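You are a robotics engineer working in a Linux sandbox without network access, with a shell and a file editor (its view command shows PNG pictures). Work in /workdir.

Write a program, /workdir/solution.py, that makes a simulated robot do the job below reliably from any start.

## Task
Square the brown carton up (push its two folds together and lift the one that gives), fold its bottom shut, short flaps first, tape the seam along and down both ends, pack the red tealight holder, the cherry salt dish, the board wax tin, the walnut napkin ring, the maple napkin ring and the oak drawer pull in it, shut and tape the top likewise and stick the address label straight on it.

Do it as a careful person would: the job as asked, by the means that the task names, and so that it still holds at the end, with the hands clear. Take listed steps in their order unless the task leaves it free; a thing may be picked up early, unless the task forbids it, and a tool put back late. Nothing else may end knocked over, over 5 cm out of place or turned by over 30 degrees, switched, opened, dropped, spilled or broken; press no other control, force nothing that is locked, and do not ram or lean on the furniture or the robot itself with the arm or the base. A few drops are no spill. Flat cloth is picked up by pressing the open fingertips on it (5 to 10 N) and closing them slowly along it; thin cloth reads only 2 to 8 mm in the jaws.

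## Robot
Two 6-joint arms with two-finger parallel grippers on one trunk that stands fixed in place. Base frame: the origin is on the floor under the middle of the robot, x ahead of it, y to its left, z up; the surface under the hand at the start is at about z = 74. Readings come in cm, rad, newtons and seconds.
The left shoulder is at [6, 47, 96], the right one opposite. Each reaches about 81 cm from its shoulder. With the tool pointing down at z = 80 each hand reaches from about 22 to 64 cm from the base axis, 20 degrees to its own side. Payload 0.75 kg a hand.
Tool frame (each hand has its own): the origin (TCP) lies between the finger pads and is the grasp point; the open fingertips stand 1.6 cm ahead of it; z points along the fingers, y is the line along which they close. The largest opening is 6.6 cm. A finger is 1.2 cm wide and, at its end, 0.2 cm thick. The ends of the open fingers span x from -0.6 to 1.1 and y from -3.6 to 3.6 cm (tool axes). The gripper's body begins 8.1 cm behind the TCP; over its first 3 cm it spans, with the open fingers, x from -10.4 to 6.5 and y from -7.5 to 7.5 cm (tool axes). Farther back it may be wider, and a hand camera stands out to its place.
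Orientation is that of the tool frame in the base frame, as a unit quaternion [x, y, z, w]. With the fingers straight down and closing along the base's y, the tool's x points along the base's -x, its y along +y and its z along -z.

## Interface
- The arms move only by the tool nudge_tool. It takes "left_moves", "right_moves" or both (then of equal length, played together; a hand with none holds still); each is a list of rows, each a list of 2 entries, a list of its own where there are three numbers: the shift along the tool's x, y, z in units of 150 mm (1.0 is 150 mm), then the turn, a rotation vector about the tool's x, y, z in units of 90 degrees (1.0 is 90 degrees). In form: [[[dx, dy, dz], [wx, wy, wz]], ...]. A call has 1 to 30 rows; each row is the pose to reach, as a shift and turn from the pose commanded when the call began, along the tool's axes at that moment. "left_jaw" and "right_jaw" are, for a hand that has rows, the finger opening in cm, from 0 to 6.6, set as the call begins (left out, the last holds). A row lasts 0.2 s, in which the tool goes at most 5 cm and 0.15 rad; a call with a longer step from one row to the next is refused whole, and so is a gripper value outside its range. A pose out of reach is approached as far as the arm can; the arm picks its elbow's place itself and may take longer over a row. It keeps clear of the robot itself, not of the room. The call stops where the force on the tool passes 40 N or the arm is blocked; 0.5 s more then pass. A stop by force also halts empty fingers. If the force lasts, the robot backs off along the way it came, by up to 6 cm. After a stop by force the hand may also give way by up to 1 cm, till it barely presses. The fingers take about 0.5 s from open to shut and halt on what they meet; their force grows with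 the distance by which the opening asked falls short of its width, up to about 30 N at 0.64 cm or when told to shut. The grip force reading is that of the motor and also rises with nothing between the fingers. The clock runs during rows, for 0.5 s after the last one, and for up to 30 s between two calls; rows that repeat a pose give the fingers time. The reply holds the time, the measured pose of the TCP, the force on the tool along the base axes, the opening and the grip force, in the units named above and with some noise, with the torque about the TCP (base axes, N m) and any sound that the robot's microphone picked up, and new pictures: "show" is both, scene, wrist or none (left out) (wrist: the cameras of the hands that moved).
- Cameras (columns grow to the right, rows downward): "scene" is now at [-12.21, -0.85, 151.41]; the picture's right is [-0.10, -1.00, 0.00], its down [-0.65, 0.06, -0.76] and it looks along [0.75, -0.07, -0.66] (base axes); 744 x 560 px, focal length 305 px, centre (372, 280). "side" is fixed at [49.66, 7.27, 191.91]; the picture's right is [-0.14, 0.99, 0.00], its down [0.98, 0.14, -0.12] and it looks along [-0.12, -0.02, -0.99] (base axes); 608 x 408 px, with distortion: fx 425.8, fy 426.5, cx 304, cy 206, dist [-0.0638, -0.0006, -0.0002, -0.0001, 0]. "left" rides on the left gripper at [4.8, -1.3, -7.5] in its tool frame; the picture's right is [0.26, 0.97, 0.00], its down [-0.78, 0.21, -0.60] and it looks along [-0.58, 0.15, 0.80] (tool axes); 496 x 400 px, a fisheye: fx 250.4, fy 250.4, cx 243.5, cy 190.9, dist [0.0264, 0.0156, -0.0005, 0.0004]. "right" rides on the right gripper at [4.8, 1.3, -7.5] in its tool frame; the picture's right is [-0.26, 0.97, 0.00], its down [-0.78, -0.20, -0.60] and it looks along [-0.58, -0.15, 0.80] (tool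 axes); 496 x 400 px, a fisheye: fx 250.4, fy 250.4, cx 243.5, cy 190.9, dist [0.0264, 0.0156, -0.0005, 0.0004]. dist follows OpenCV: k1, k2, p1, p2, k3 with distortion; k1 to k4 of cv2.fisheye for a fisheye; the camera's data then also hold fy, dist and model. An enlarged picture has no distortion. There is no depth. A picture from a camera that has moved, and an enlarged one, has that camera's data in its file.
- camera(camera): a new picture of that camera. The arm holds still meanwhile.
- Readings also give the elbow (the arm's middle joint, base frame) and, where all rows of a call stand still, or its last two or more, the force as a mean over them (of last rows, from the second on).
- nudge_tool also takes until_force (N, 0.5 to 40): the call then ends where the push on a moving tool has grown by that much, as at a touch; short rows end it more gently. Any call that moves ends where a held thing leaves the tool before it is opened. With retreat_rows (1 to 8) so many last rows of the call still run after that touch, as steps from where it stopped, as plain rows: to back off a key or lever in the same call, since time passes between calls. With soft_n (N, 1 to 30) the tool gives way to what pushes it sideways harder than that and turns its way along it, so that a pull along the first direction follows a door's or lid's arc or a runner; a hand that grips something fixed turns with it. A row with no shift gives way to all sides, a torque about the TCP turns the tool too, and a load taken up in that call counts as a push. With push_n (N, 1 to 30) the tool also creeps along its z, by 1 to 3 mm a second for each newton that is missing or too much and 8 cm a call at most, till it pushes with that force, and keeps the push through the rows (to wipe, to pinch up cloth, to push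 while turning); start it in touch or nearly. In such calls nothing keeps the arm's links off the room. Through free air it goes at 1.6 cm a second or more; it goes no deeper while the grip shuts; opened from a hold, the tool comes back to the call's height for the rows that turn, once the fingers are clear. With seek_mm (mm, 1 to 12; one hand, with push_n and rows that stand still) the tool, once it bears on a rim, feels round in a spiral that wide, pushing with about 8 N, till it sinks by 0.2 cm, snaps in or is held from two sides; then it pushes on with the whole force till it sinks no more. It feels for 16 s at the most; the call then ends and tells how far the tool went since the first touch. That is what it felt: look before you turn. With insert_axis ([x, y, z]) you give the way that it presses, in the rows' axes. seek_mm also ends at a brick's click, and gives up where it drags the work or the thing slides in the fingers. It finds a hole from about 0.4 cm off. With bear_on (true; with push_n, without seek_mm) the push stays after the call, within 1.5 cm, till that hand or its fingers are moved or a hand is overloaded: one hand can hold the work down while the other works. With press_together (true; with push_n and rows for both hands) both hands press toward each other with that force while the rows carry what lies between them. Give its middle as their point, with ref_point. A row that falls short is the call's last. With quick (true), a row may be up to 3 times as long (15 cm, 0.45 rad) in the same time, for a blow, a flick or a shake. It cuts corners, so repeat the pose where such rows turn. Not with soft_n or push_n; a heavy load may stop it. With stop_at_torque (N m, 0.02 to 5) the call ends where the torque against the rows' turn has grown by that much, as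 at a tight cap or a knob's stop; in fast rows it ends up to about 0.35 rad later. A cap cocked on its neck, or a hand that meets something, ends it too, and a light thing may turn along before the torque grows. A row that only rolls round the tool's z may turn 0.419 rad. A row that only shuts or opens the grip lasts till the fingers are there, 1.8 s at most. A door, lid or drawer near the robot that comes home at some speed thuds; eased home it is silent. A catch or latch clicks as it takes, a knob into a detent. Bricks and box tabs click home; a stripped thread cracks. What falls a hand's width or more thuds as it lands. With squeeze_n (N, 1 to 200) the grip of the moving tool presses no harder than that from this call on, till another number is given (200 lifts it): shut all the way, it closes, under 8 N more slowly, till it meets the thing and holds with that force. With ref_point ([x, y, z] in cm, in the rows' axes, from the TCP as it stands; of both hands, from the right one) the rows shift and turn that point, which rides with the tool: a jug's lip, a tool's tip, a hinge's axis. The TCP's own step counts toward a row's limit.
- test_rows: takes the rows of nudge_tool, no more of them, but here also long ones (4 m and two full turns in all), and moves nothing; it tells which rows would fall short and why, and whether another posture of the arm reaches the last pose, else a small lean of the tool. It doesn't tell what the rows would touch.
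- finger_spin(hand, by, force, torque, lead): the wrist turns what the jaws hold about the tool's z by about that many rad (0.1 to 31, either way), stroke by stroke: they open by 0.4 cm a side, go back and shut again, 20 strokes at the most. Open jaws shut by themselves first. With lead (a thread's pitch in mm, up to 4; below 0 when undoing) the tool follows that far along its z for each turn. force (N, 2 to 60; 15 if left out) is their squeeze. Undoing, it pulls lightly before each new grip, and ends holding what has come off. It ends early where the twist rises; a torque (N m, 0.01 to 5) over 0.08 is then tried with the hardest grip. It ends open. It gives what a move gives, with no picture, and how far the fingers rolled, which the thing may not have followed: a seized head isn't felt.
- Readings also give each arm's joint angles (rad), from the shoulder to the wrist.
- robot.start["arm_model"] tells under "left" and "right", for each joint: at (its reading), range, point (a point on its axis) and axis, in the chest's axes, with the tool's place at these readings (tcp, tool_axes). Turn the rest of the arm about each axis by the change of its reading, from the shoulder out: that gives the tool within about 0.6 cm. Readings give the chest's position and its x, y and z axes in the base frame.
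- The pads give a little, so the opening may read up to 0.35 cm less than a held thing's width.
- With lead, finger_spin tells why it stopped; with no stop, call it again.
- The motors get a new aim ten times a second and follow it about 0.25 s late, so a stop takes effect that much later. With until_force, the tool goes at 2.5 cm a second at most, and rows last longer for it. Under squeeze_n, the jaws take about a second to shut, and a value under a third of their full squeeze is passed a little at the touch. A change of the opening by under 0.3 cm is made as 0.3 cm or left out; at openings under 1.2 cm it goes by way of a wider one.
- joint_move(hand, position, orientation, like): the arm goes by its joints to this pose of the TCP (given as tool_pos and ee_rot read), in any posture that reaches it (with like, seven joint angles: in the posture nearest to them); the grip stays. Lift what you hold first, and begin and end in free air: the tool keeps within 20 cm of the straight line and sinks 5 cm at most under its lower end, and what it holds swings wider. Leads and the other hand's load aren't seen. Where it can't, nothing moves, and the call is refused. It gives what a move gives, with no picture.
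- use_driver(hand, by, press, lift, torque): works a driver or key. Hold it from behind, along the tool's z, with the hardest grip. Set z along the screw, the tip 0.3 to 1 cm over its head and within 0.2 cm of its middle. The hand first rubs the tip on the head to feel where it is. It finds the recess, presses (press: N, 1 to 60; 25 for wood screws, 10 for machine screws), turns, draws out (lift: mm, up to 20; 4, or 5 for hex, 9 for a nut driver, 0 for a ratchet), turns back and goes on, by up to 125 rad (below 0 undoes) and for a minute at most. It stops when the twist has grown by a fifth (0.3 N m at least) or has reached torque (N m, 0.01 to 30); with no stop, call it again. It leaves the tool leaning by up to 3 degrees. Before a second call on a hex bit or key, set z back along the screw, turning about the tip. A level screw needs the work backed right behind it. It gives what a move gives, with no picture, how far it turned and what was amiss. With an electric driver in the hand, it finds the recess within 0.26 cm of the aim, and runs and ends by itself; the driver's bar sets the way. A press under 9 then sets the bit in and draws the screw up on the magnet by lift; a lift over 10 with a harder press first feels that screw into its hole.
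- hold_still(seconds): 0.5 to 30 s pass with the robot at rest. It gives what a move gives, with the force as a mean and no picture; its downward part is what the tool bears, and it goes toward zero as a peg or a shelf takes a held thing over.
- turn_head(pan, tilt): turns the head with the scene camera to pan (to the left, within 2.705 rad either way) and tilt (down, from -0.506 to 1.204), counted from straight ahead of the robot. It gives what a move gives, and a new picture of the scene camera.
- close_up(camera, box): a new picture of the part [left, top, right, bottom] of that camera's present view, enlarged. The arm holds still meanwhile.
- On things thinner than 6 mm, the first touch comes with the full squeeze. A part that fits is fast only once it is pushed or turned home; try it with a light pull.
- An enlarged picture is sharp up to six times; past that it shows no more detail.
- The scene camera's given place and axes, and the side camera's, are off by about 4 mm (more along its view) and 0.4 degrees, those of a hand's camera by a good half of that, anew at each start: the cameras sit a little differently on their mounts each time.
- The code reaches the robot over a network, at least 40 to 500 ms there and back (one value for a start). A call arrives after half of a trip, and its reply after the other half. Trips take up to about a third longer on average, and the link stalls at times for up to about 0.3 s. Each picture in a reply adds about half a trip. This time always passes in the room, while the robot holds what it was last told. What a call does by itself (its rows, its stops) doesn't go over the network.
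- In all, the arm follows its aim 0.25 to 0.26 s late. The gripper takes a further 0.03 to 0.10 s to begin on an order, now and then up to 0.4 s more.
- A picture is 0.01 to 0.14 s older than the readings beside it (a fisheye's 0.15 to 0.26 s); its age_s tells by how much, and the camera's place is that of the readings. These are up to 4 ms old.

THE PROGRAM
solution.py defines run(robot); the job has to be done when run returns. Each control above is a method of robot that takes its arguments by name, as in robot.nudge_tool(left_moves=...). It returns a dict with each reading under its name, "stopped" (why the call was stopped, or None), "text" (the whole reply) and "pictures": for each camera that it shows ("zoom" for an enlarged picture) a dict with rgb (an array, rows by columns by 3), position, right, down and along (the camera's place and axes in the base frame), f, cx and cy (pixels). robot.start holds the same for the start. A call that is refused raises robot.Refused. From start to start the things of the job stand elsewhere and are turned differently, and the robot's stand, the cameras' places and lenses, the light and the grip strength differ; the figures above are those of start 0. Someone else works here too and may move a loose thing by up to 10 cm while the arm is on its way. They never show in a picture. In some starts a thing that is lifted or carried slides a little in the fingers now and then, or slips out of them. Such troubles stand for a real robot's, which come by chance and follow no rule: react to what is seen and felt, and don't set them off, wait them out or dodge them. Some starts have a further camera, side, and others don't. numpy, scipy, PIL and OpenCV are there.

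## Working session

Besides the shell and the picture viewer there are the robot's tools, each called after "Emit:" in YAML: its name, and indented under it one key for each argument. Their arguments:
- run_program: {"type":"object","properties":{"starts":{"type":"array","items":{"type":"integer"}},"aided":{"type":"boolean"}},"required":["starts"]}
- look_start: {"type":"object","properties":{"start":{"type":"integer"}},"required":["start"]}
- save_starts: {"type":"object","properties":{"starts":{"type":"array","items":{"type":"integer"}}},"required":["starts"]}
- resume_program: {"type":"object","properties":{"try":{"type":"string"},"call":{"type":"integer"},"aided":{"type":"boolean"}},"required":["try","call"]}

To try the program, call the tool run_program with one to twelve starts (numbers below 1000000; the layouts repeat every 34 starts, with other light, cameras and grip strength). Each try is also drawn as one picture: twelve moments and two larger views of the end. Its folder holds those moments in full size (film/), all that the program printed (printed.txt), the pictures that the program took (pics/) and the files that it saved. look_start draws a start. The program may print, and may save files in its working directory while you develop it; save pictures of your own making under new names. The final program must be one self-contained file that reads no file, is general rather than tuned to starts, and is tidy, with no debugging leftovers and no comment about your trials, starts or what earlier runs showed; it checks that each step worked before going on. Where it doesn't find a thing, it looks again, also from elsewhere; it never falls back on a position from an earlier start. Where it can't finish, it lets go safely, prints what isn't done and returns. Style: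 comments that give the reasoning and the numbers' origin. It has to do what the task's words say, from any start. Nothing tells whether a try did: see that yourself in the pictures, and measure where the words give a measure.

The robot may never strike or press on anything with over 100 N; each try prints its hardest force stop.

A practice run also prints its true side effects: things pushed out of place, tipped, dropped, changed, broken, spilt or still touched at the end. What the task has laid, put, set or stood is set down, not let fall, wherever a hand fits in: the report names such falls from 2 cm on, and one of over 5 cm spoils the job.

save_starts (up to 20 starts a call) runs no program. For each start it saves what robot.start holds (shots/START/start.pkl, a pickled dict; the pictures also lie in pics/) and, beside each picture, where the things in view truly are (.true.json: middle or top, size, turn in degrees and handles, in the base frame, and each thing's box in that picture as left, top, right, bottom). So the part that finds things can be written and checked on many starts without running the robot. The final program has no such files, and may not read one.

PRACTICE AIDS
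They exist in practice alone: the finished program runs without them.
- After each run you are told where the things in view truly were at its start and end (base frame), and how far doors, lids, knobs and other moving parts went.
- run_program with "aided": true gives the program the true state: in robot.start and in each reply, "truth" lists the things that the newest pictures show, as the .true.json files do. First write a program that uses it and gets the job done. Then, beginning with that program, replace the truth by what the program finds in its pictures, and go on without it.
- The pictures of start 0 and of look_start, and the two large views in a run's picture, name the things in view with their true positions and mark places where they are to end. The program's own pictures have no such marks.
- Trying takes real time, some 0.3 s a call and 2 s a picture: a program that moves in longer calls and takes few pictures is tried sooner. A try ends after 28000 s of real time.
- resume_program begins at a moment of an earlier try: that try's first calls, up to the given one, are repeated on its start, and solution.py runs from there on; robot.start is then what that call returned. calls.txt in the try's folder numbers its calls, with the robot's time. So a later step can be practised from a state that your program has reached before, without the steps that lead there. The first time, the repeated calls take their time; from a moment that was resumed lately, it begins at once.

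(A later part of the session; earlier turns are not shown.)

```bash
cd /workdir/dev/p; sed -n '/^def make_gun/,$p' c_things.py; cat d_bench.py
```

```text
def make_gun():
    marks = np.concatenate([circle(5.3 * Z, 3.75), circle(5.3 * Z, 5.4),
                            circle(ROLLER + 2.5 * Z, 1.22, count=10)])
    spots = list(ring_of_spots(2.5, 5.3)) + [(x, -2.6, 4.5) for x in range(-17, -7, 2)]
    bulk = [(0, 0, 0, 0, 5.4, 5.8), (5, 10, -6, -2, 2, 5.8), (-18, -5, -2.6, -2.6, 1.2, 4.7),
            (-7, -4, -2, 2, 0, 0.5)]
    return Thing('tape gun', HANDLE, marks, spots, RED, bulk, 360)


class FallenGun(Thing):
    """The gun at rest with its axes turned, known by the outlines of its parts."""

    def __init__(self, axes):
        self.axes = axes
        self.lift = -(np.concatenate(HEAD + [HANDLE]) @ axes[2]).min() * Z
        self.parts = [self.lying(part) for part in HEAD + [HANDLE]]
        spots = [*ring_of_spots(5, 2.9), ROLLER - Z, ROLLER + Z] + [(x, -2.6, 3.1) for x in range(-18, -7, 2)]
        super().__init__('tape gun', np.concatenate(self.parts), NO_STROKES, self.lying(spots),
                         [ORANGE] * 12 + [RED] * 6, [], 360)

    def lying(self, points):
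        return np.asarray(points, float) @ self.axes.T + self.lift

    def strokes(self, view, place):
        return np.concatenate([silhouette(view, self.at(part, place)) for part in self.parts])


def make_label():
    """The label in its feeder: origin under the label's middle, its free end toward -x."""
    marks = np.concatenate([rectangle(-5, 5, -3.5, 3.5, 7.5), rectangle(-2.6, 9.15, -5.9, 5.9, 7.3)[12:36]])
    spots = [(x, y, 7.5) for x in (-4.5, -1, 1.5, 4.5) for y in (-3.1, 3.1)]
    return Thing('address label', None, marks, spots, (-0.17, 0.26, 0.56),
                 [(-5, 9.3, -6, 6, 0, 7.6)], 360)


# ---------------------------------------------------------------------------------------------
# The bench: what stands where, and how the arms and the camera really sit
# ---------------------------------------------------------------------------------------------

def hand_points(opening):
    """Points on the outside of a gripper, in its tool frame."""
    points = [(x, side * (opening / 2 + y), z) for side in (1, -1)
              for z, xs, y in ((1.6, (-0.2, 0.9), 0.15), (-1.4, (-1.3, 1.5), 1.5),
                               (-3.2, (-2.1, 2.1), 2.4), (-5, (-2.9, 2.9), 2.8)) for x in xs]
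    for xs, ys, zs in (((-3, 3), np.linspace(-7.6, 7.6, 7), (-7.5, -10)),       # the fingers' rail
                       ((4.3, 6.3), (-2.3, 0, 2.3), (-7.3, -9.5)),              # the hand camera
                       ((-6, -9, -11.5), (-2.3, 2.3), (-8.3, -12.5)),           # a block opposite it
                       ((-3.5, 0, 3.5), (-3.5, 0, 3.5), (-14, -17, -20))):      # the wrist
        points += itertools.product(xs, ys, zs)
    return np.array(points, float)


def swept(poses, opening):
    """The same points for a hand in some poses."""
    return np.concatenate([pose[0] + hand_points(opening) @ pose[1].T for pose in poses])


def read_pose(reading, arm):
    return (vec(*reading[arm.name + '_tool_pos']),
            Rotation.from_quat(reading[arm.name + '_ee_rot']).as_matrix())


def park(arm):
    """Where a hand waits, out of the camera's view of the table."""
    return vec(25, 44 * arm.side, 104), DOWN


class Bench:
    """Knows the table's things and keeps the calibration."""

    # Fingertip x, y (toward the hand's own side) and z, the wrist's lean along x and along that y,
    # and the hand's yaw. Chosen so that the camera sees both tips and each joint's error shows.
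    SHOWS = [(24, 37, 88, 15, -20, 20), (33, 29, 87, 25, 25, 0), (42, 38, 87, 30, 25, 0),
             (45, 38, 87, -15, 15, 60), (30, 23, 87, -5, 35, 20), (24, 28, 102, -10, 20, 40),
             (25, 23, 102, 15, 5, 60), (29, 9, 96, 25, 25, 20), (45, 4, 88, -5, 0, 0),
             (27, 1, 88, 15, 35, 10), (29, -14, 88, 15, 30, 10), (27, -10, 102, 15, 30, -10)]
    # How large the errors are expected to be, after the robot's description: see Arm.calibrate
    # and View.remount for their order.
    ARM_ERRORS = np.r_[rad([1, 0.7, 0.7, 3, 3, 3]), 0.8, 0.8, 0.4, rad([0.3, 0.3])]
    ERRORS = np.r_[ARM_ERRORS, ARM_ERRORS, 0.4, 0.4, 0.6, rad([0.4, 0.4, 0.4])]

    def __init__(self, body):
        self.body = body
        self.errors = np.zeros(28)  # in units of ERRORS
        self.shots, self.touches = [], []
        self.whole = None
        self.goods = make_goods()  # those that are still to be packed
        self.board, self.gun, self.label = make_board(), make_gun(), make_label()
        self.carton, self.surveyed = None, False
        self.front = self.back = None  # x of the table's front edge and of the standing card

    # ----- looking -----

    def prepare(self):
        self.anchor()
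        self.whole = self.body.call('turn_head', pan=0, tilt=0.8)['pictures']['scene']
        self.calibrate()
        self.survey()

    def close_up(self, camera, size, pixels, spare):
        low, high = pixels.min(axis=0), pixels.max(axis=0)
        part = size * np.clip(np.max((high - low + 2 * spare) / size), 1 / 6, 0.99)
        corner = np.clip((low + high - part) / 2, 0, size - 1 - part)
        box = [int(v) for v in np.r_[corner, corner + part]]
        return self.body.call('close_up', camera=camera, box=box)['pictures']['zoom']

    def view(self, points, margin=0):
        """A close-up by the scene camera that shows the points with a margin in cm."""
        points = np.reshape(points, (-1, 3))
        mount = (self.errors * self.ERRORS)[22:]
        whole = View(self.whole, mount)
        spare = margin * whole.scale(points.mean(axis=0))
        return View(self.close_up('scene', whole.size, whole.project(points), spare), mount)

    def hand_view(self, arm, points, margin=0):
        """Likewise by a hand's camera, a fisheye: its pixels grow with the angle from its axis."""
        start, (p, R) = self.body.start, self.body.pose(arm)
        whole = View(start['pictures'][arm.name]).carried(read_pose(start, arm), (p, R))
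        local = (np.reshape(points, (-1, 3)) - whole.position) @ whole.axes.T
        aside = np.linalg.norm(local[:, :2], axis=1, keepdims=True)
        pixels = whole.centre + whole.f * np.arctan2(aside, local[:, 2:]) * local[:, :2] / aside
        spare = margin * whole.f / np.linalg.norm(local.mean(axis=0))
        picture = self.close_up(arm.name, whole.size, pixels, spare)
        return View(picture).carried(read_pose(self.body.reading, arm), (p, R))

    def edges(self, points, margin=0):
        return Edges(self.view(points, margin))

    def retire(self, *arms):
        self.body.move(**{arm.name: self.body.arc(arm, park(arm)) for arm in arms or self.body.arms},
                       step=4.8, twist=0.14)

    def anchor(self):
        self.retire()
        for arm in self.body.arms:
            self.body.anchor(arm)

    def let_go(self, arm):
        """What a hand still carries is set down before the fingers open."""
        body = self.body
        if arm.jaw == 0 and body.opening(arm) > 0.15:
            if arm.load:
                with suppress(Halted):
                    body.shift(arm, (TABLE + 2 - arm.aim[0][2]) * Z, step=1, until_force=12)
            body.jaws(arm, min(body.opening(arm) + 2.5, 6.6))
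        arm.load, arm.push_at = [], TIP

    def draw_back(self):
        """After a failed step: each hand lets go, backs off along its fingers, rises and is parked."""
        for arm in self.body.arms:
            self.let_go(arm)
            p, R = arm.aim[:2]
            p = p - 3 * R[:, 2]
            if p[2] < 98:
                with suppress(Halted):
                    self.body.go(arm, [(p, R), (vec(*p[:2], 98), R)], step=1.5)
        self.anchor()

    def regain(self):
        """Makes ready for another attempt at a step."""
        self.draw_back()
        if self.surveyed:
            self.see_carton(reach=4, others=self.carton.variants(), arm=self.body.left)

    def looks(self, points, reach, arm=None):
        """Pictures and how far to search them: near the points, then as far off as someone may
        have moved a thing. With a free hand, then also with that hand aside and by its camera.
        """
        for reach in (reach, 12.0):
            yield self.edges(points, reach), reach
        if arm:
            self.retire(arm)
            yield self.edges(points, 26), 26.0
            middle = np.reshape(points, (-1, 3)).mean(axis=0)
            outward = unit(level(middle - arm.shoulder))
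            pose = level(middle) - 16 * outward + 100 * Z, frame_zx(-Z, -outward)
            self.body.go(arm, self.body.arc(arm, pose), step=4.8, twist=0.14, hold=2,
                         **{arm.name + '_jaw': 6.6})
            edges = Edges(self.hand_view(arm, points, 12))
            self.retire(arm)
            yield edges, 12.0

    def spot(self, thing):
        """Finds a thing again. The hand on its side of the table has to be free."""
        arm = self.body.left if thing.place[1] > 0 else self.body.right
        for edges, reach in self.looks(thing.points(), 3.0, arm):
            place, merit = self.search(thing, edges, reach)
            log('  spot', thing.name, reach, place.round(1), f'{merit:.2f}')
            if merit > thing.enough:
                thing.place = place
                return
        raise Trouble(f"the {thing.name} can't be seen")

    def search(self, thing, edges, reach):
        """Its best place near the last one, and the merit there."""
        if thing in self.goods and self.surveyed:
            # The other wares, the carton and the table's front could all pass for a wooden ware.
            edges.leave_out([*(other.points() for other in self.goods if other is not thing),
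                             *self.carton.panels(), block((10, -30, TABLE), (self.front + 1, 80, TABLE))])
        return thing.find(edges, thing.place, (reach, reach))

    def spot_ware(self, ware):
        """Likewise for a ware, which stands lower if it is no longer on the board."""
        def on_board():
            return self.board.distance(placed(NONE, *ware.place)) <= 0

        self.spot(ware)
        if on_board() != (ware.foot > 0):
            self.spot(self.board)
            ware.foot = BOARD * on_board()
            self.spot(ware)

    def spot_fallen(self, ware):
        """A ware that has slipped out may have bounced a good way, and may have turned over."""
        for edges, reach in self.looks(ware.points(), 18.0, self.body.left):
            found = [(*self.search(ware.resting(tilt), edges, reach), tilt) for tilt in ware.tilts]
            place, merit, tilt = max(found, key=lambda lead: lead[1])
            log('  fallen', ware.name, reach, place.round(1), tilt, f1([f[1] * 10 for f in found]), [Dev.seen.get(ware.name, {}).get(k) for k in ('centre', 'tilt')])
            ware.resting(tilt)
            if merit > 0.3:  # wood shows faintly on the bare table
                ware.place, ware.enough = place, min(0.4, 0.8 * merit)
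                return
        raise Trouble(f"the {ware.name} can't be found again")

    def see_carton(self, shape=(), reach=2.0, others=(), arm=None, hidden=0.0):
        """Finds the carton again, or one of some other guesses, and fits the named state entries.

        Hidden is the share of its edges that can't be expected to show.
        """
        for edges, reach in self.looks(self.carton.panels(), reach, arm):
            turns = range(-8, 9, 4) if reach < 12 else range(-45, 46, 5)
            found = [guess.located(edges, (reach, reach), turns) for guess in (self.carton, *others)]
            if shape:
                found = [guess.refined(edges, [0, 1, 2, *shape], [0.4, 0.4, 1] + [4] * len(shape))
                         for guess in found]
            carton = max(found, key=lambda guess: guess.fit)
            log_seen(carton)
            if carton.fit + hidden > (0.36 if carton.flaps.max() > 45 else 0.46):  # open flaps show best
                self.carton = carton
                return edges
        raise Trouble("the carton isn't where or how it should be")

    def survey(self):
        """Finds everything on the table; the hands are out of the way."""
        edges = self.edges([(21, 0, TABLE), (78, 0, TABLE), (45, -66, TABLE), (45, 60, TABLE)])
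        self.front, self.back = self.table_front(edges), self.card_front(edges.view)
        for thing, near, reach in ((self.board, (50, 30), (22, 28)), (self.gun, (48, -25), (20, 25)),
                                   (self.label, (52, -45), (22, 22))):
            thing.place = thing.find(edges, vec(*near), reach)[0]
            self.spot(thing)
        edges = self.edges(self.board.at(self.board.spots), 6)
        for ware in self.goods:
            ware.place, merit = ware.find(edges, self.board.place[:2], (16, 16))
            if merit < 0.5:
                self.spot_ware(ware)
        edges = self.edges(block((22, -36, TABLE), (66, 36, TABLE)))
        self.carton = Carton([44, 0, 0] + FLAT).located(edges, (16, 22), range(-180, 180, 3))
        self.see_carton(arm=self.body.left)
        self.surveyed = True

    @staticmethod
    def table_front(edges):
        """The farthest long edge across the view; the deck hides the table nearer than x = 22."""
        shifts = np.arange(22, 34, 0.25)[:, None] * X
        scores = np.max([edges.sweep(line(vec(-lean, -40, TABLE), vec(lean, 40, TABLE)), shifts, 1)
                         for lean in np.arange(-2, 2.1, 0.25)], axis=0)
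        return np.max(shifts[scores > 0.7, 0], initial=22.0)

    @staticmethod
    def card_front(view):
        """The nearest wide patch of white behind the carton: the foot of the instruction card."""
        xs, ys = np.arange(50, 76.0), np.arange(-30, 21.0)
        tints = sample(view.tints(), view.project(np.stack(np.meshgrid(xs, ys, TABLE), -1)[:, :, 0]))
        white = (np.linalg.norm(tints[..., :2] - (-0.17, 0.26), axis=-1) < 0.12) & (tints[..., 2] > -0.15)
        return np.min(xs[ndimage.binary_opening(white, np.ones((9, 2))).any(axis=0)], initial=76.0)

    def room(self, points, without=()):
        """The least distance from points (last but one axis) to what is not to be touched."""
        things = [self.board, self.gun, self.label] + self.goods
        gaps = [thing.distance(points) for thing in things if thing not in without]
        gaps.append(np.maximum(points[..., 0] - DECK_FRONT, points[..., 2] - DECK_TOP) - 1)
        card = self.back + 0.4 * (points[..., 2] - TABLE)  # it leans back, behind the carton
        gaps.append(card - points[..., 0] + 99 * (np.abs(points[..., 1] + 4) > 29))
        gaps.append(points[..., 1] - self.label.place[1] + 15)  # a wall may stand right of the feeder
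        return np.min(gaps, axis=(0, -1))

    # ----- calibrating -----

    def calibrate(self):
        """Shows the camera each open hand in twelve poses and fits the errors to what it saw."""
        body, self.shots = self.body, []
        for arm in body.arms:
            for x, y, z, ahead, aside, yaw in self.SHOWS:
                R = frame_zy(leaning((X, ahead), (arm.side * Y, aside)), heading(90 + arm.side * yaw))
                pose = tip_at(vec(x, arm.side * y, z), R)
                body.go(arm, body.arc(arm, pose), step=4.8, twist=0.14, hold=1,
                        **{arm.name + '_jaw': 6.6})
                view = self.view(pose[0], 8)
                self.shots.append(FingerShot(view, arm, *body.joints(arm)))
            self.retire(arm)
        for shot in self.shots:
            shot.search(2.8)  # the tips lie up to 2.5 cm from where they are read
        for noise in (15, 5):
            self.adjust(noise)
        for reach, noise in ((12, 3), (6, 1.5), (3, 1)):
            for shot in self.shots:
                shot.snap(reach)
            self.adjust(noise)
        for arm in body.arms:
            misses = np.concatenate([shot.misses() for shot in self.shots if shot.arm is arm])
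            if np.sum(np.abs(misses) < 1) < 200:  # of some 800 outline points
                raise Trouble(f'the {arm.name} fingers could not be made out')
        for shot in self.shots:
            shot.forget_picture()

    def adjust(self, noise=1.0):
        """Least squares over the finger outlines, the touches of the table and the priors."""
        def apply(errors):
            errors = errors * self.ERRORS
            self.body.left.calibrate(errors[:11])
            self.body.right.calibrate(errors[11:22])
            for shot in self.shots:
                shot.view.remount(errors[22:])

        def residuals(errors):
            apply(errors)
            misses = np.concatenate([shot.misses() for shot in self.shots]) / noise
            # Stray marks count little, and about nine neighbouring marks make one measurement.
            misses = np.sign(misses) * np.sqrt(2 * np.log1p(misses ** 2 / 2)) / 3
            heights = [lowest(*arm.true_pose(q)) + fine[2] - TABLE for arm, q, fine in self.touches]
            return np.r_[misses, np.divide(heights, 0.06), errors]

        self.errors = least_squares(residuals, self.errors, max_nfev=25, ftol=1e-4).x
        apply(self.errors)
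        for arm in self.body.arms:
            arm.aim = arm.true_pose(arm.q) + arm.aim[2:]


def lowest(p, R):
    """Height of the shut fingertips' lowest corner."""
    return (p + block((-0.16, -0.14, 1.6), (0.84, 0.14, 1.6)) @ R.T)[:, 2].min()
```

```bash
cd /workdir/dev/p; cat e_square.py f_turn.py
```

```text
# ---------------------------------------------------------------------------------------------
# What all steps of the job share
# ---------------------------------------------------------------------------------------------

def poke(arm, point, force=NONE):
    """Fingertips at a point, as upright as the arm's reach of 60 cm to the wrist allows."""
    outward = level(point - arm.shoulder)
    lean = deg(np.arcsin(np.clip((np.linalg.norm(outward) - 55) / 21.6, 0.1, 0.6)))
    return tip_at(point, frame_zx(leaning((-unit(outward), lean)), -outward), force)


def raised(pose, by):
    return pose[0] + by * Z, pose[1]


class Step:
    def __init__(self, bench):
        self.bench, self.body = bench, bench.body
        self.left, self.right = self.body.arms

    @property
    def carton(self):
        return self.bench.carton

    def hands(self, poses, **options):
        """Moves both hands through a list of (left pose, right pose)."""
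        self.body.move(*map(list, zip(*poses)), **options)

    def reach(self, poses, **options):
        """Takes both hands to poses through free air; the wrists keep their bends."""
        self.body.move(*(self.body.arc(arm, pose, arm.q[4]) for arm, pose in zip(self.body.arms, poses)),
                       step=4.8, twist=0.14, **options)

    def fly(self, arm, pose, bend=1, **options):
        """Takes one hand to a pose through free air."""
        self.body.go(arm, self.body.arc(arm, pose, bend), step=4.8, twist=0.14, **options)

    def press(self, arm, way):
        """Goes down to a pose with a force, and lets all of that force come through.

        A joint that has hardly turned on the way may have its friction on the wrong side.
        """
        self.body.go(arm, way, step=1)
        torques = arm.torques(arm.q, arm.aim[2])[1]
        arm.slack = np.where(np.abs(torques) > 1, -np.sign(torques), arm.slack)
        self.body.go(arm, arm.aim)

    def rise(self, by, *arms):
        self.body.move(**{arm.name: raised(arm.aim, by) for arm in arms or self.body.arms}, step=2)


# ---------------------------------------------------------------------------------------------
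# Squaring the carton up
# ---------------------------------------------------------------------------------------------

CORNER = vec(0.84, 0, 1.6)  # the corner of the shut fingertips on their steeper side


def chisel(point, way, tilt, force=NONE):
    """Shut fingers that lean back from a push along a way, their leading corner at a point."""
    R = frame_zx(leaning((-way, tilt)), way)
    return point - R @ CORNER, R, force


class Squaring(Step):
    # The flat carton opens only if it is pushed close to its creases. The left one is 0.3 cm over
    # the table, and so is the corner of a 1 cm wide fingertip that stands on it at this tilt.
    TILT = 17

    def fold_poses(self, carton, gaps, height, force=NONE):
        """Both hands out from the flat carton's folds, their corners at a height."""
        return [chisel(level(fold) + (TABLE + height) * Z - gap * way, way, self.TILT, force)
                for fold, way, gap in zip(carton.creases()[::2], (carton.e, -carton.e), gaps)]

    def squeezing_place(self):
        """How to move the flat carton, by as little as will do, so that both hands fit beside it."""
        bench, here = self.bench, self.carton.state[:3]
        outline = rectangle(-19, 19, -13.2, 13.2, 0.5).mean(axis=1)[::2]
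        poses = self.fold_poses(Carton([0, 0, 0] + FLAT), (0.5, 2), 0.3)
        hands = swept(poses, 0) - TABLE * Z
        hands = hands[hands[:, 2] < 10]
        tips = np.array([(-20, 0, 0), (21.5, 0, 0)])
        yaws = [here[2]] + list(range(-114, -65, 6))
        spots = np.array(list(itertools.product(here[0] + np.arange(-15, 9), here[1] + np.arange(-12, 13), [0])))
        options = []
        for yaw in yaws:
            def at(points):
                return placed(points, 0, 0, yaw) + spots[:, None]

            room = np.min([bench.room(at(hands)), bench.room(at(outline)) + 1,
                           at(tips)[..., 0].min(axis=1) - bench.front - 1, spots[:, 0] - 31], axis=0)
            effort = np.hypot(*(spots[:, :2] - here[:2]).T) + 0.25 * abs(wrap(yaw - here[2]))
            merit = np.minimum(room, 2.2) - 0.04 * effort + 2.0 * (effort < 0.01) * (room > 0.9)
            options += [(m, r, x, y, yaw) for m, r, (x, y, _) in zip(merit, room, spots)]
        options.sort(reverse=True)
        tight = min(bench.room(placed(outline, *here)), 0.3) - 0.5
        for _, room, *place in options[:1500]:
            change = np.r_[place[:2] - here[:2], wrap(place[2] - here[2])]
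            poses = self.fold_poses(Carton(place + FLAT), (0.5, 2), 0.3)
            if (abs(wrap(place[2] + 90)) < 35 and
                    all(arm.ease(pose) > 10 for arm, pose in zip(self.body.arms, poses)) and
                    all(bench.room(placed(outline, *(here + change * i / 8))) > tight for i in range(1, 8))):
                log('place', here, change, f'room {room:.1f}')
                return change
        raise Trouble('there is no room for the hands beside the carton')

    def drag(self, change):
        """Slides and turns the flat carton under both hands, which grip card better than wood does."""
        carton = self.carton
        spots = [level(carton.centre + along * carton.e) + (TABLE + top) * Z
                 for along, top in ((-14.5, 0.8), (11, 1.15))]
        if spots[0][1] < spots[1][1] - 10:
            spots.reverse()

        def pressing(share, lift, force=0, rubbing=0):
            poses = []
            for arm, spot in zip(self.body.arms, spots):
                lever = turn(Z, change[2] * share) @ (spot - carton.centre)
                way = level(change) + rad(change[2]) * left_of(lever)
                poses.append(poke(arm, carton.centre + lever + share * level(change) + lift * Z,
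                                  force * Z - rubbing * way / max(np.linalg.norm(way), 2)))
            return poses

        self.reach(pressing(0, 10), left_jaw=0, right_jaw=0)
        self.hands([pressing(0, 1), pressing(0, 0, 7)], step=1.5, hold=1)
        self.hands([pressing(share, 0, 7, 4) for share in np.linspace(0, 1, 9)] + [pressing(1, 0, 7)],
                   step=1, hold=1)
        self.hands([pressing(1, 1), pressing(1, 10)], step=2)
        self.bench.retire()
        self.bench.carton = carton.changed([0, 1, 2], carton.state[:3] + change)

    def make_room(self):
        for _ in range(5):
            change = self.squeezing_place()
            if np.abs(change).max() < 0.01:
                return
            self.drag(change)
            self.bench.see_carton()

    def feel_table(self):
        """Sets both tips down beside the folds; the touch ties the calibration to the table."""
        body, gaps = self.body, (0.6, 1.8)
        self.reach(self.fold_poses(self.carton, gaps, 10), left_jaw=0, right_jaw=0)
        self.hands([self.fold_poses(self.carton, gaps, height) for height in (3, 1.2)], step=1.5)
        heights = None
        for force in (2, 5, 8, 11):
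            self.hands([self.fold_poses(self.carton, gaps, 0.2, force * Z)], step=0.4)
            before, heights = heights, np.array([lowest(*body.pose(arm)) - TABLE for arm in body.arms])
            if before is not None and np.all(before - heights < 0.06):
                break
        log('touch', force, heights)
        if np.abs(heights).max() > 0.5:  # the calibration is better than that
            return False
        self.bench.touches += [(arm, *body.joints(arm)) for arm in body.arms]
        self.bench.adjust()
        return True

    def corners(self):
        return [p + R @ CORNER for p, R in map(self.body.pose, self.body.arms)]

    def squeeze(self, height):
        """Pushes the folds together and lifts the right one. Tells whether the carton gave.

        The left tip stays on the table as a stop. The right one comes in clear of it, since a tip
        that is pushed over the table digs in, and meets its fold at the given height.
        """
        body, u = self.body, self.carton.e
        stop = self.corners()[0]
        fold = level(stop) + TABLE * Z + (LENGTH + WIDTH) * u

        def right(gap, height, force=NONE):
            return chisel(fold + gap * u + height * Z, -u, self.TILT, force)

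        aim = height
        for _ in range(3):
            body.go(self.right, [right(2.4, aim + 1.5), right(2, aim + 0.4)], step=0.8)
            aim -= self.corners()[1][2] - TABLE - height - 0.4
            body.go(self.right, right(0.9, aim), step=0.4)
            miss = self.corners()[1][2] - TABLE - height
            if abs(miss) < 0.12:
                break
            aim -= miss
        body.go(self.right, right(0, aim, 1.5 * u), step=0.4)
        log_fold(self, f'met {aim:.2f}')

        def pushing(force, angle):
            gap, lift = WIDTH * (np.cos(rad(angle)) - 1), WIDTH * np.sin(rad(angle - 2))
            diagonal = (LENGTH + WIDTH + gap) * u + lift * Z
            push = force * unit(diagonal)
            poses = chisel(stop, u, self.TILT, 7 * Z - push), right(gap, aim + lift, push - (angle == 2) * Z)
            return poses, np.linalg.norm(diagonal)

        for force, angle in ((18, 2), (18, 7), (18, 14), (16, 22), (14, 33)):
            poses, span = pushing(force, angle)
            self.hands([poses], step=0.5, hold=1)
            log_fold(self, f'F{force} {angle}')
            left, right_corner = self.corners()
            spare = np.linalg.norm(right_corner - left) - span
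            if spare < -0.9:  # a tip has slipped off
                return False
        if spare > 0.9:  # it has been lifted as a whole
            self.hands([pushing(force, angle)[0] for force, angle in ((8, 20), (6, 4), (0, 2))], step=0.8)
        return spare <= 0.9

    def open_up(self, goal):
        """Takes the right fold round the crease next to it, past square to the card's stop.

        The creases spring back by 45 degrees, so 135 leaves 90. Meanwhile both hands slide the
        carton to a goal (x, y, yaw). The left hand has to lean away from the rising wall, and it
        climbs the wall to keep its body over the goods.
        """
        left, right = self.corners()
        yaw = azimuth(right - left)
        end = vec(*goal[:2], 0) - LENGTH / 2 * heading(goal[2])

        def at(angle):
            share = np.interp(angle, [33, 65], [0, 1])
            u = heading(yaw + share * wrap(goal[2] - yaw))
            A = level(left + share * (end - left)) + (TABLE + CARD) * Z
            wall = u * np.cos(rad(angle)) + Z * np.sin(rad(angle))
            C = A + LENGTH * u + WIDTH * wall
            diagonal = np.interp(angle, [33, 50, 90, 105], [12, 8, 5, 0]) * unit(C - A)
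            down = np.interp(angle, [60, 85, 100, 135], [0, 12, 12, 8]) * Z
            climb_by = np.interp(angle, [50, 78], [0, 4])
            hold = A + climb_by * wall + np.interp(angle, [33, 40, 55], [0, 0.25, 0.3]) * (Z - u * (angle > 50))
            return (chisel(hold, u, np.interp(angle, [50, 78], [self.TILT, 30]), -(diagonal @ u) * u),
                    chisel(C, -u, self.TILT, diagonal + down))

        for angles in ((37, 41, 45, 50), (55, 60, 65, 70), (74, 78, 82, 86)):
            self.hands([at(angle) for angle in angles], step=1)
            log_fold(self, f'arc {angles[-1]}')
        p, R, _ = self.left.aim
        u = heading(goal[2])
        self.body.go(self.left, [(p - 2 * u + 2 * Z, R), (p - 10 * u + 14 * Z, R)], step=2)
        self.bench.retire(self.left)
        self.body.go(self.right, [at(angle)[1] for angle in range(90, 141, 5)], step=1)
        log_fold(self, 'arc 140')
        self.body.wait(12)
        self.body.go(self.right, [raised(at(angle)[1], 1.5) for angle in range(135, 85, -10)], step=1)
        self.body.shift(self.right, 4 * u + 6 * Z, step=1.5)
        self.bench.retire(self.right)
        self.bench.carton = Carton([*goal, 90] + [0] * 8)

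    def flatten(self):
        """Presses a half open carton flat again; the hands know their way only from there."""
        carton = self.carton
        top = carton.panels()[2].mean(axis=0) + CARD / 2 * Z

        def pressing(angle, lift=0, force=0):
            sweep = WIDTH * ((np.cos(rad(angle)) - np.cos(rad(carton.corner))) * carton.e +
                             (np.sin(rad(angle)) - np.sin(rad(carton.corner))) * Z)
            return poke(self.right, top + sweep + lift * Z, force * Z)

        self.fly(self.right, pressing(carton.corner, 8), right_jaw=0)
        self.body.go(self.right, [pressing(angle, 0, 4) for angle in np.linspace(carton.corner, 2, 8)] +
                     [pressing(2, 0, 20)], step=1, hold=10)
        self.body.go(self.right, pressing(2, 12), step=2)
        self.bench.retire(self.right)
        self.bench.carton = Carton([*(carton.creases()[0] + (LENGTH + WIDTH) / 2 * carton.e)[:2], carton.yaw] + FLAT)
        self.bench.see_carton(shape=[3], reach=4)

    def run(self):
        if self.carton.corner > 80:  # an earlier attempt has done it after all
            return
        if self.carton.corner > 10:
            self.flatten()
        for height in (0.78, 0.65, 0.9, 0.7, 0.85):  # the right fold spans 0.55 to 1.15
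            self.make_room()
            if self.feel_table() and self.squeeze(height + WIDTH * rad(self.carton.corner - 2)):
                break
            self.rise(10)
            self.bench.retire()
            self.bench.see_carton()
        else:
            raise Trouble("the carton didn't open")
        self.open_up((38, min(self.carton.centre[1] + 4, 7), -90))
        self.bench.see_carton(shape=[3], reach=4, arm=self.left)
        if self.carton.corner < 75:
            raise Trouble('the carton has sprung back')


# ---------------------------------------------------------------------------------------------
# Turning the carton: first onto its top flaps, later over onto its taped bottom
# ---------------------------------------------------------------------------------------------

ON_FLAPS, UPRIGHT = HEIGHT / 2 + FLAP, HEIGHT / 2 + CARD / 2  # heights of the tube's middle


def flanks(middle, yaw, roll, tilt=0, gap=0, force=0, load=NONE):
    """Both hands against the long walls, tilted (alike, or each its own way) about their two tips.

    At roll 0 the tips are side by side, and the tilt raises the wrist.
    """
    e = heading(yaw)
    n = left_of(e)
    return [tip_at(middle + side * n * (WIDTH / 2 + CARD + gap),
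                   turn(n, -roll) @ turn(e, side * angle) @ frame_zx(-side * n, -Z),
                   side * force * n + load) for side, angle in zip((1, -1), np.broadcast_to(tilt, 2))]


class Turning(Step):
    SQUEEZE = 10  # lifts the carton by friction and doesn't dent it
    # Where the upright carton is held: so high and with the hands so tilted that they stay over the
    # deck and the neighbours, and still flat enough for the tips to grip.
    HIGH_UP, TILT = 9.2, 12

    def free_place(self, best_y, along=None, tilt=0, pull=0.15, drift=0):
        """Where the carton can stand: x, y, yaw. With along, the hands hold it that far from its middle.

        With the gun at an end wall, the right shoulder bears 10.5 of the 11.8 N m that stall it.
        That is near x = 36 with the seam at about -30 degrees, where both ends load it alike;
        farther out the carton has to stand more to the right. The pull says how much that counts,
        and the drift by how much the carton will turn before it is taped.
        """
        bench = self.bench
        spots = np.array(list(itertools.product(np.arange(35.5, 42), np.arange(-7.0, 7), [0])))
        points = rectangle(-11.4, 11.4, -8.4, 8.4, 0.5).mean(axis=1)[::2]
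        if along is not None:
            points = np.concatenate([points] + [
                swept(flanks(vec(along, 0, self.HIGH_UP), 0, 0, tilt, gap), 4.5) for gap in (0, 2)])
        beyond = spots[:, 0] - 36
        best_yaw = -30 - 0.4 * beyond + 0.3 * spots[:, 1] - drift
        options = []
        for yaw in range(-38, -11, 2):
            room = np.minimum(bench.room(placed(points, 0, 0, yaw) + spots[:, None]),
                              spots[:, 0] - bench.front - 6)
            off = np.abs(beyond) + np.abs(spots[:, 1] - best_y + 0.45 * beyond) + np.abs(yaw - best_yaw) / 2
            options += [(m, r, x, y, yaw) for m, r, (x, y, _) in zip(np.minimum(room, 1.5) - pull * off, room, spots)]
        for _, room, x, y, yaw in sorted(options, reverse=True):
            holding = flanks(vec(x, y, TABLE + self.HIGH_UP) + (along or 0) * heading(yaw), yaw, 0, tilt)
            if along is None or all(arm.postures(*pose[:2]) for arm, pose in zip(self.body.arms, holding)):
                log('free place', x, y, yaw, f'room {room:.1f}')
                return [x, y, yaw]
        raise Trouble('there is no place for the carton')

    def stand_on_top_flaps(self):
        """The left hand takes the lying carton by its uppermost bottom flap and hangs it upright."""
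        body, left, lying = self.body, self.left, self.carton
        if lying.height:  # an earlier attempt has done it after all
            return
        # Folding its flaps will turn the light carton to the left by a few degrees.
        standing = Carton(self.free_place(-2, drift=3) + [lying.corner] + [0] * 8, ON_FLAPS)
        along = HEIGHT / 2 + 5.2  # from the wall's middle to the grip, 3 cm in from the flap's edge
        grip = lying.panels()[2].mean(axis=0) - along * lying.n
        hang = standing.panels()[2].mean(axis=0) + along * Z
        # The hand comes from the left, where its arm is, and tilted, to keep its rail off the deck.
        flat = frame_zy(turn(Z, -30) @ lying.n, Z)
        R = turn(lying.e, -12) @ flat
        hung = (np.column_stack([standing.e, -Z, standing.n]) @
                np.column_stack([lying.e, lying.n, Z]).T @ flat)
        back = grip - 7 * R[:, 2]
        self.fly(left, (back + 14 * Z, R), left_jaw=5)
        body.go(left, [(back + 2 * Z, R), (back, R), (grip + 0.2 * Z, R)], step=2)
        body.jaws(left, 0, rows=5, squeeze_n=200)
        log_hand(self, 'gripped', left)
        if body.opening(left) < 0.15:
            body.jaws(left, 5)
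            raise Trouble('the fingers missed the flap')
        left.load = [(-1.0 * Z, vec(0, 0, 9))]
        body.go(left, (grip + 14 * Z, R), step=1.5)
        body.go(left, [(hang + 7 * Z, hung), (hang + 2 * Z, hung)], step=2, twist=0.1)
        left.load = []
        body.go(left, (hang - 0.2 * Z, hung, 1.5 * Z), step=0.6)
        log_hand(self, 'down', left)
        body.jaws(left, 4)
        clear = hang - 6 * hung[:, 2]
        body.go(left, [(clear, hung), (clear + 3 * Z + 10 * standing.n, hung)], step=2)
        self.bench.retire(left)
        self.bench.carton = standing
        self.bench.see_carton(shape=[3])

    def quarter_turn(self, grip, yaw, tilt, extent, goal, goal_yaw, goal_tilt):
        """Takes the carton between both hands, rolls it toward the robot and sets it down.

        The extent is how far the carton reaches from the grip: back, ahead and down. It stays
        just clear of the table all the way.
        """
        back, ahead, down = extent
        self.hands([flanks(grip, yaw, -90, tilt, gap) for gap in (2, 0)], step=1.2)
        self.hands([flanks(grip, yaw, -90, tilt, force=self.SQUEEZE)], hold=1)
        log_hand(self, 'squeezed', self.left, self.right)
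        poses = []
        for share in np.linspace(0, 1, 10):
            roll = rad(90 * share)
            middle = level(grip + (goal - grip) * share) + (TABLE + 2 + back * np.sin(roll) + down * np.cos(roll)) * Z
            poses.append(flanks(middle, yaw + (goal_yaw - yaw) * share, 90 * share - 90,
                                tilt * (1 - share) + goal_tilt * share ** 2, force=self.SQUEEZE))
        self.hands(poses, step=1.5, twist=0.09)
        self.hands([flanks(goal - 0.2 * Z, goal_yaw, 0, goal_tilt, force=self.SQUEEZE, load=Z)], step=0.6)
        log_hand(self, 'set down', self.left, self.right)
        self.hands([flanks(goal, goal_yaw, 0, goal_tilt, gap) for gap in (0, 2)], step=1)

    def turn_over(self):
        """Two quarter turns, with a rest on the end wall between them: the wrists can't roll more."""
        carton = self.carton
        if carton.height == UPRIGHT:
            return
        height, along = self.HIGH_UP, -2.5  # on its end, the carton is held well over its neighbours
        x, y, yaw = self.free_place(0, along, self.TILT, pull=0.02)
        half = LENGTH / 2 + CARD
        grip = carton.top - 4 * Z - along * carton.e
        for tilt in (vec(angle, 0) for angle in (0, -4, -8, -12)):  # brings the left wrist nearer
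            above = flanks(grip + 9 * Z, carton.yaw, -90, tilt, 4)
            if self.left.ease(above[0], flanks(grip, carton.yaw, -90, tilt, 2)[0]) > 5:
                break
        self.fly(self.right, (above[1][0] - 12 * carton.n + 4 * Z, above[1][1]), bend=-1)
        self.reach(above, left_jaw=4.5, right_jaw=4.5)
        rest_yaw = -15
        rest = vec(max(x - 3, self.bench.front + 6), (y + carton.centre[1]) / 2, TABLE + half - along)
        self.quarter_turn(grip, carton.yaw, tilt, (half - along, half + along, grip[2] - TABLE), rest, rest_yaw, 0)
        grip = rest + (height - 4) * heading(rest_yaw)
        self.hands([flanks(rest + 2.5 * Z, rest_yaw, 0, gap=2), flanks(grip + 2.5 * Z, rest_yaw, -90, gap=2)],
                   twist=0.14)
        goal = vec(x, y, TABLE + height) + along * heading(yaw)
        self.quarter_turn(grip, rest_yaw, 0, (height, 0, half - along), goal, yaw, self.TILT)
        self.bench.carton = Carton([x, y, yaw, 180 - carton.corner] + [0] * 4 + [90] * 4, UPRIGHT)
        self.hands([flanks(goal + 18 * Z, yaw, 0, 26, gap=5)], step=2.5)
        self.bench.retire()
        self.bench.see_carton(shape=[4, 5, 6, 7], reach=3, arm=self.left)

    def shunt(self):
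        """Slides the upright carton by a long flap to where it can be both packed and taped."""
        body, left = self.body, self.left

        def nipping(carton, up=0):  # 3 cm in from the flap's edge
            return tip_at(carton.top - 3 * carton.e + (WIDTH + CARD) / 2 * carton.n + (FLAP - 3 + up) * Z,
                          frame_zy(-Z, carton.n))

        place = self.free_place(0)
        for _ in range(3):
            here, there = self.carton, self.carton.changed([0, 1, 2], place)
            if np.abs(here.creases() - there.creases()).max() < 1:
                return
            self.fly(left, nipping(here, 9), left_jaw=5)
            body.go(left, nipping(here), step=1.5)
            body.jaws(left, 0, rows=5, squeeze_n=200)
            log_hand(self, 'nipped', left)
            body.go(left, nipping(there, 0.2), step=0.7, twist=0.03)
            log_hand(self, 'shunted', left)
            body.jaws(left, 5)
            self.rise(9, left)
            self.bench.retire(left)
            self.bench.carton = there
            self.bench.see_carton(shape=[4, 5, 6, 7], reach=3, arm=left)
```

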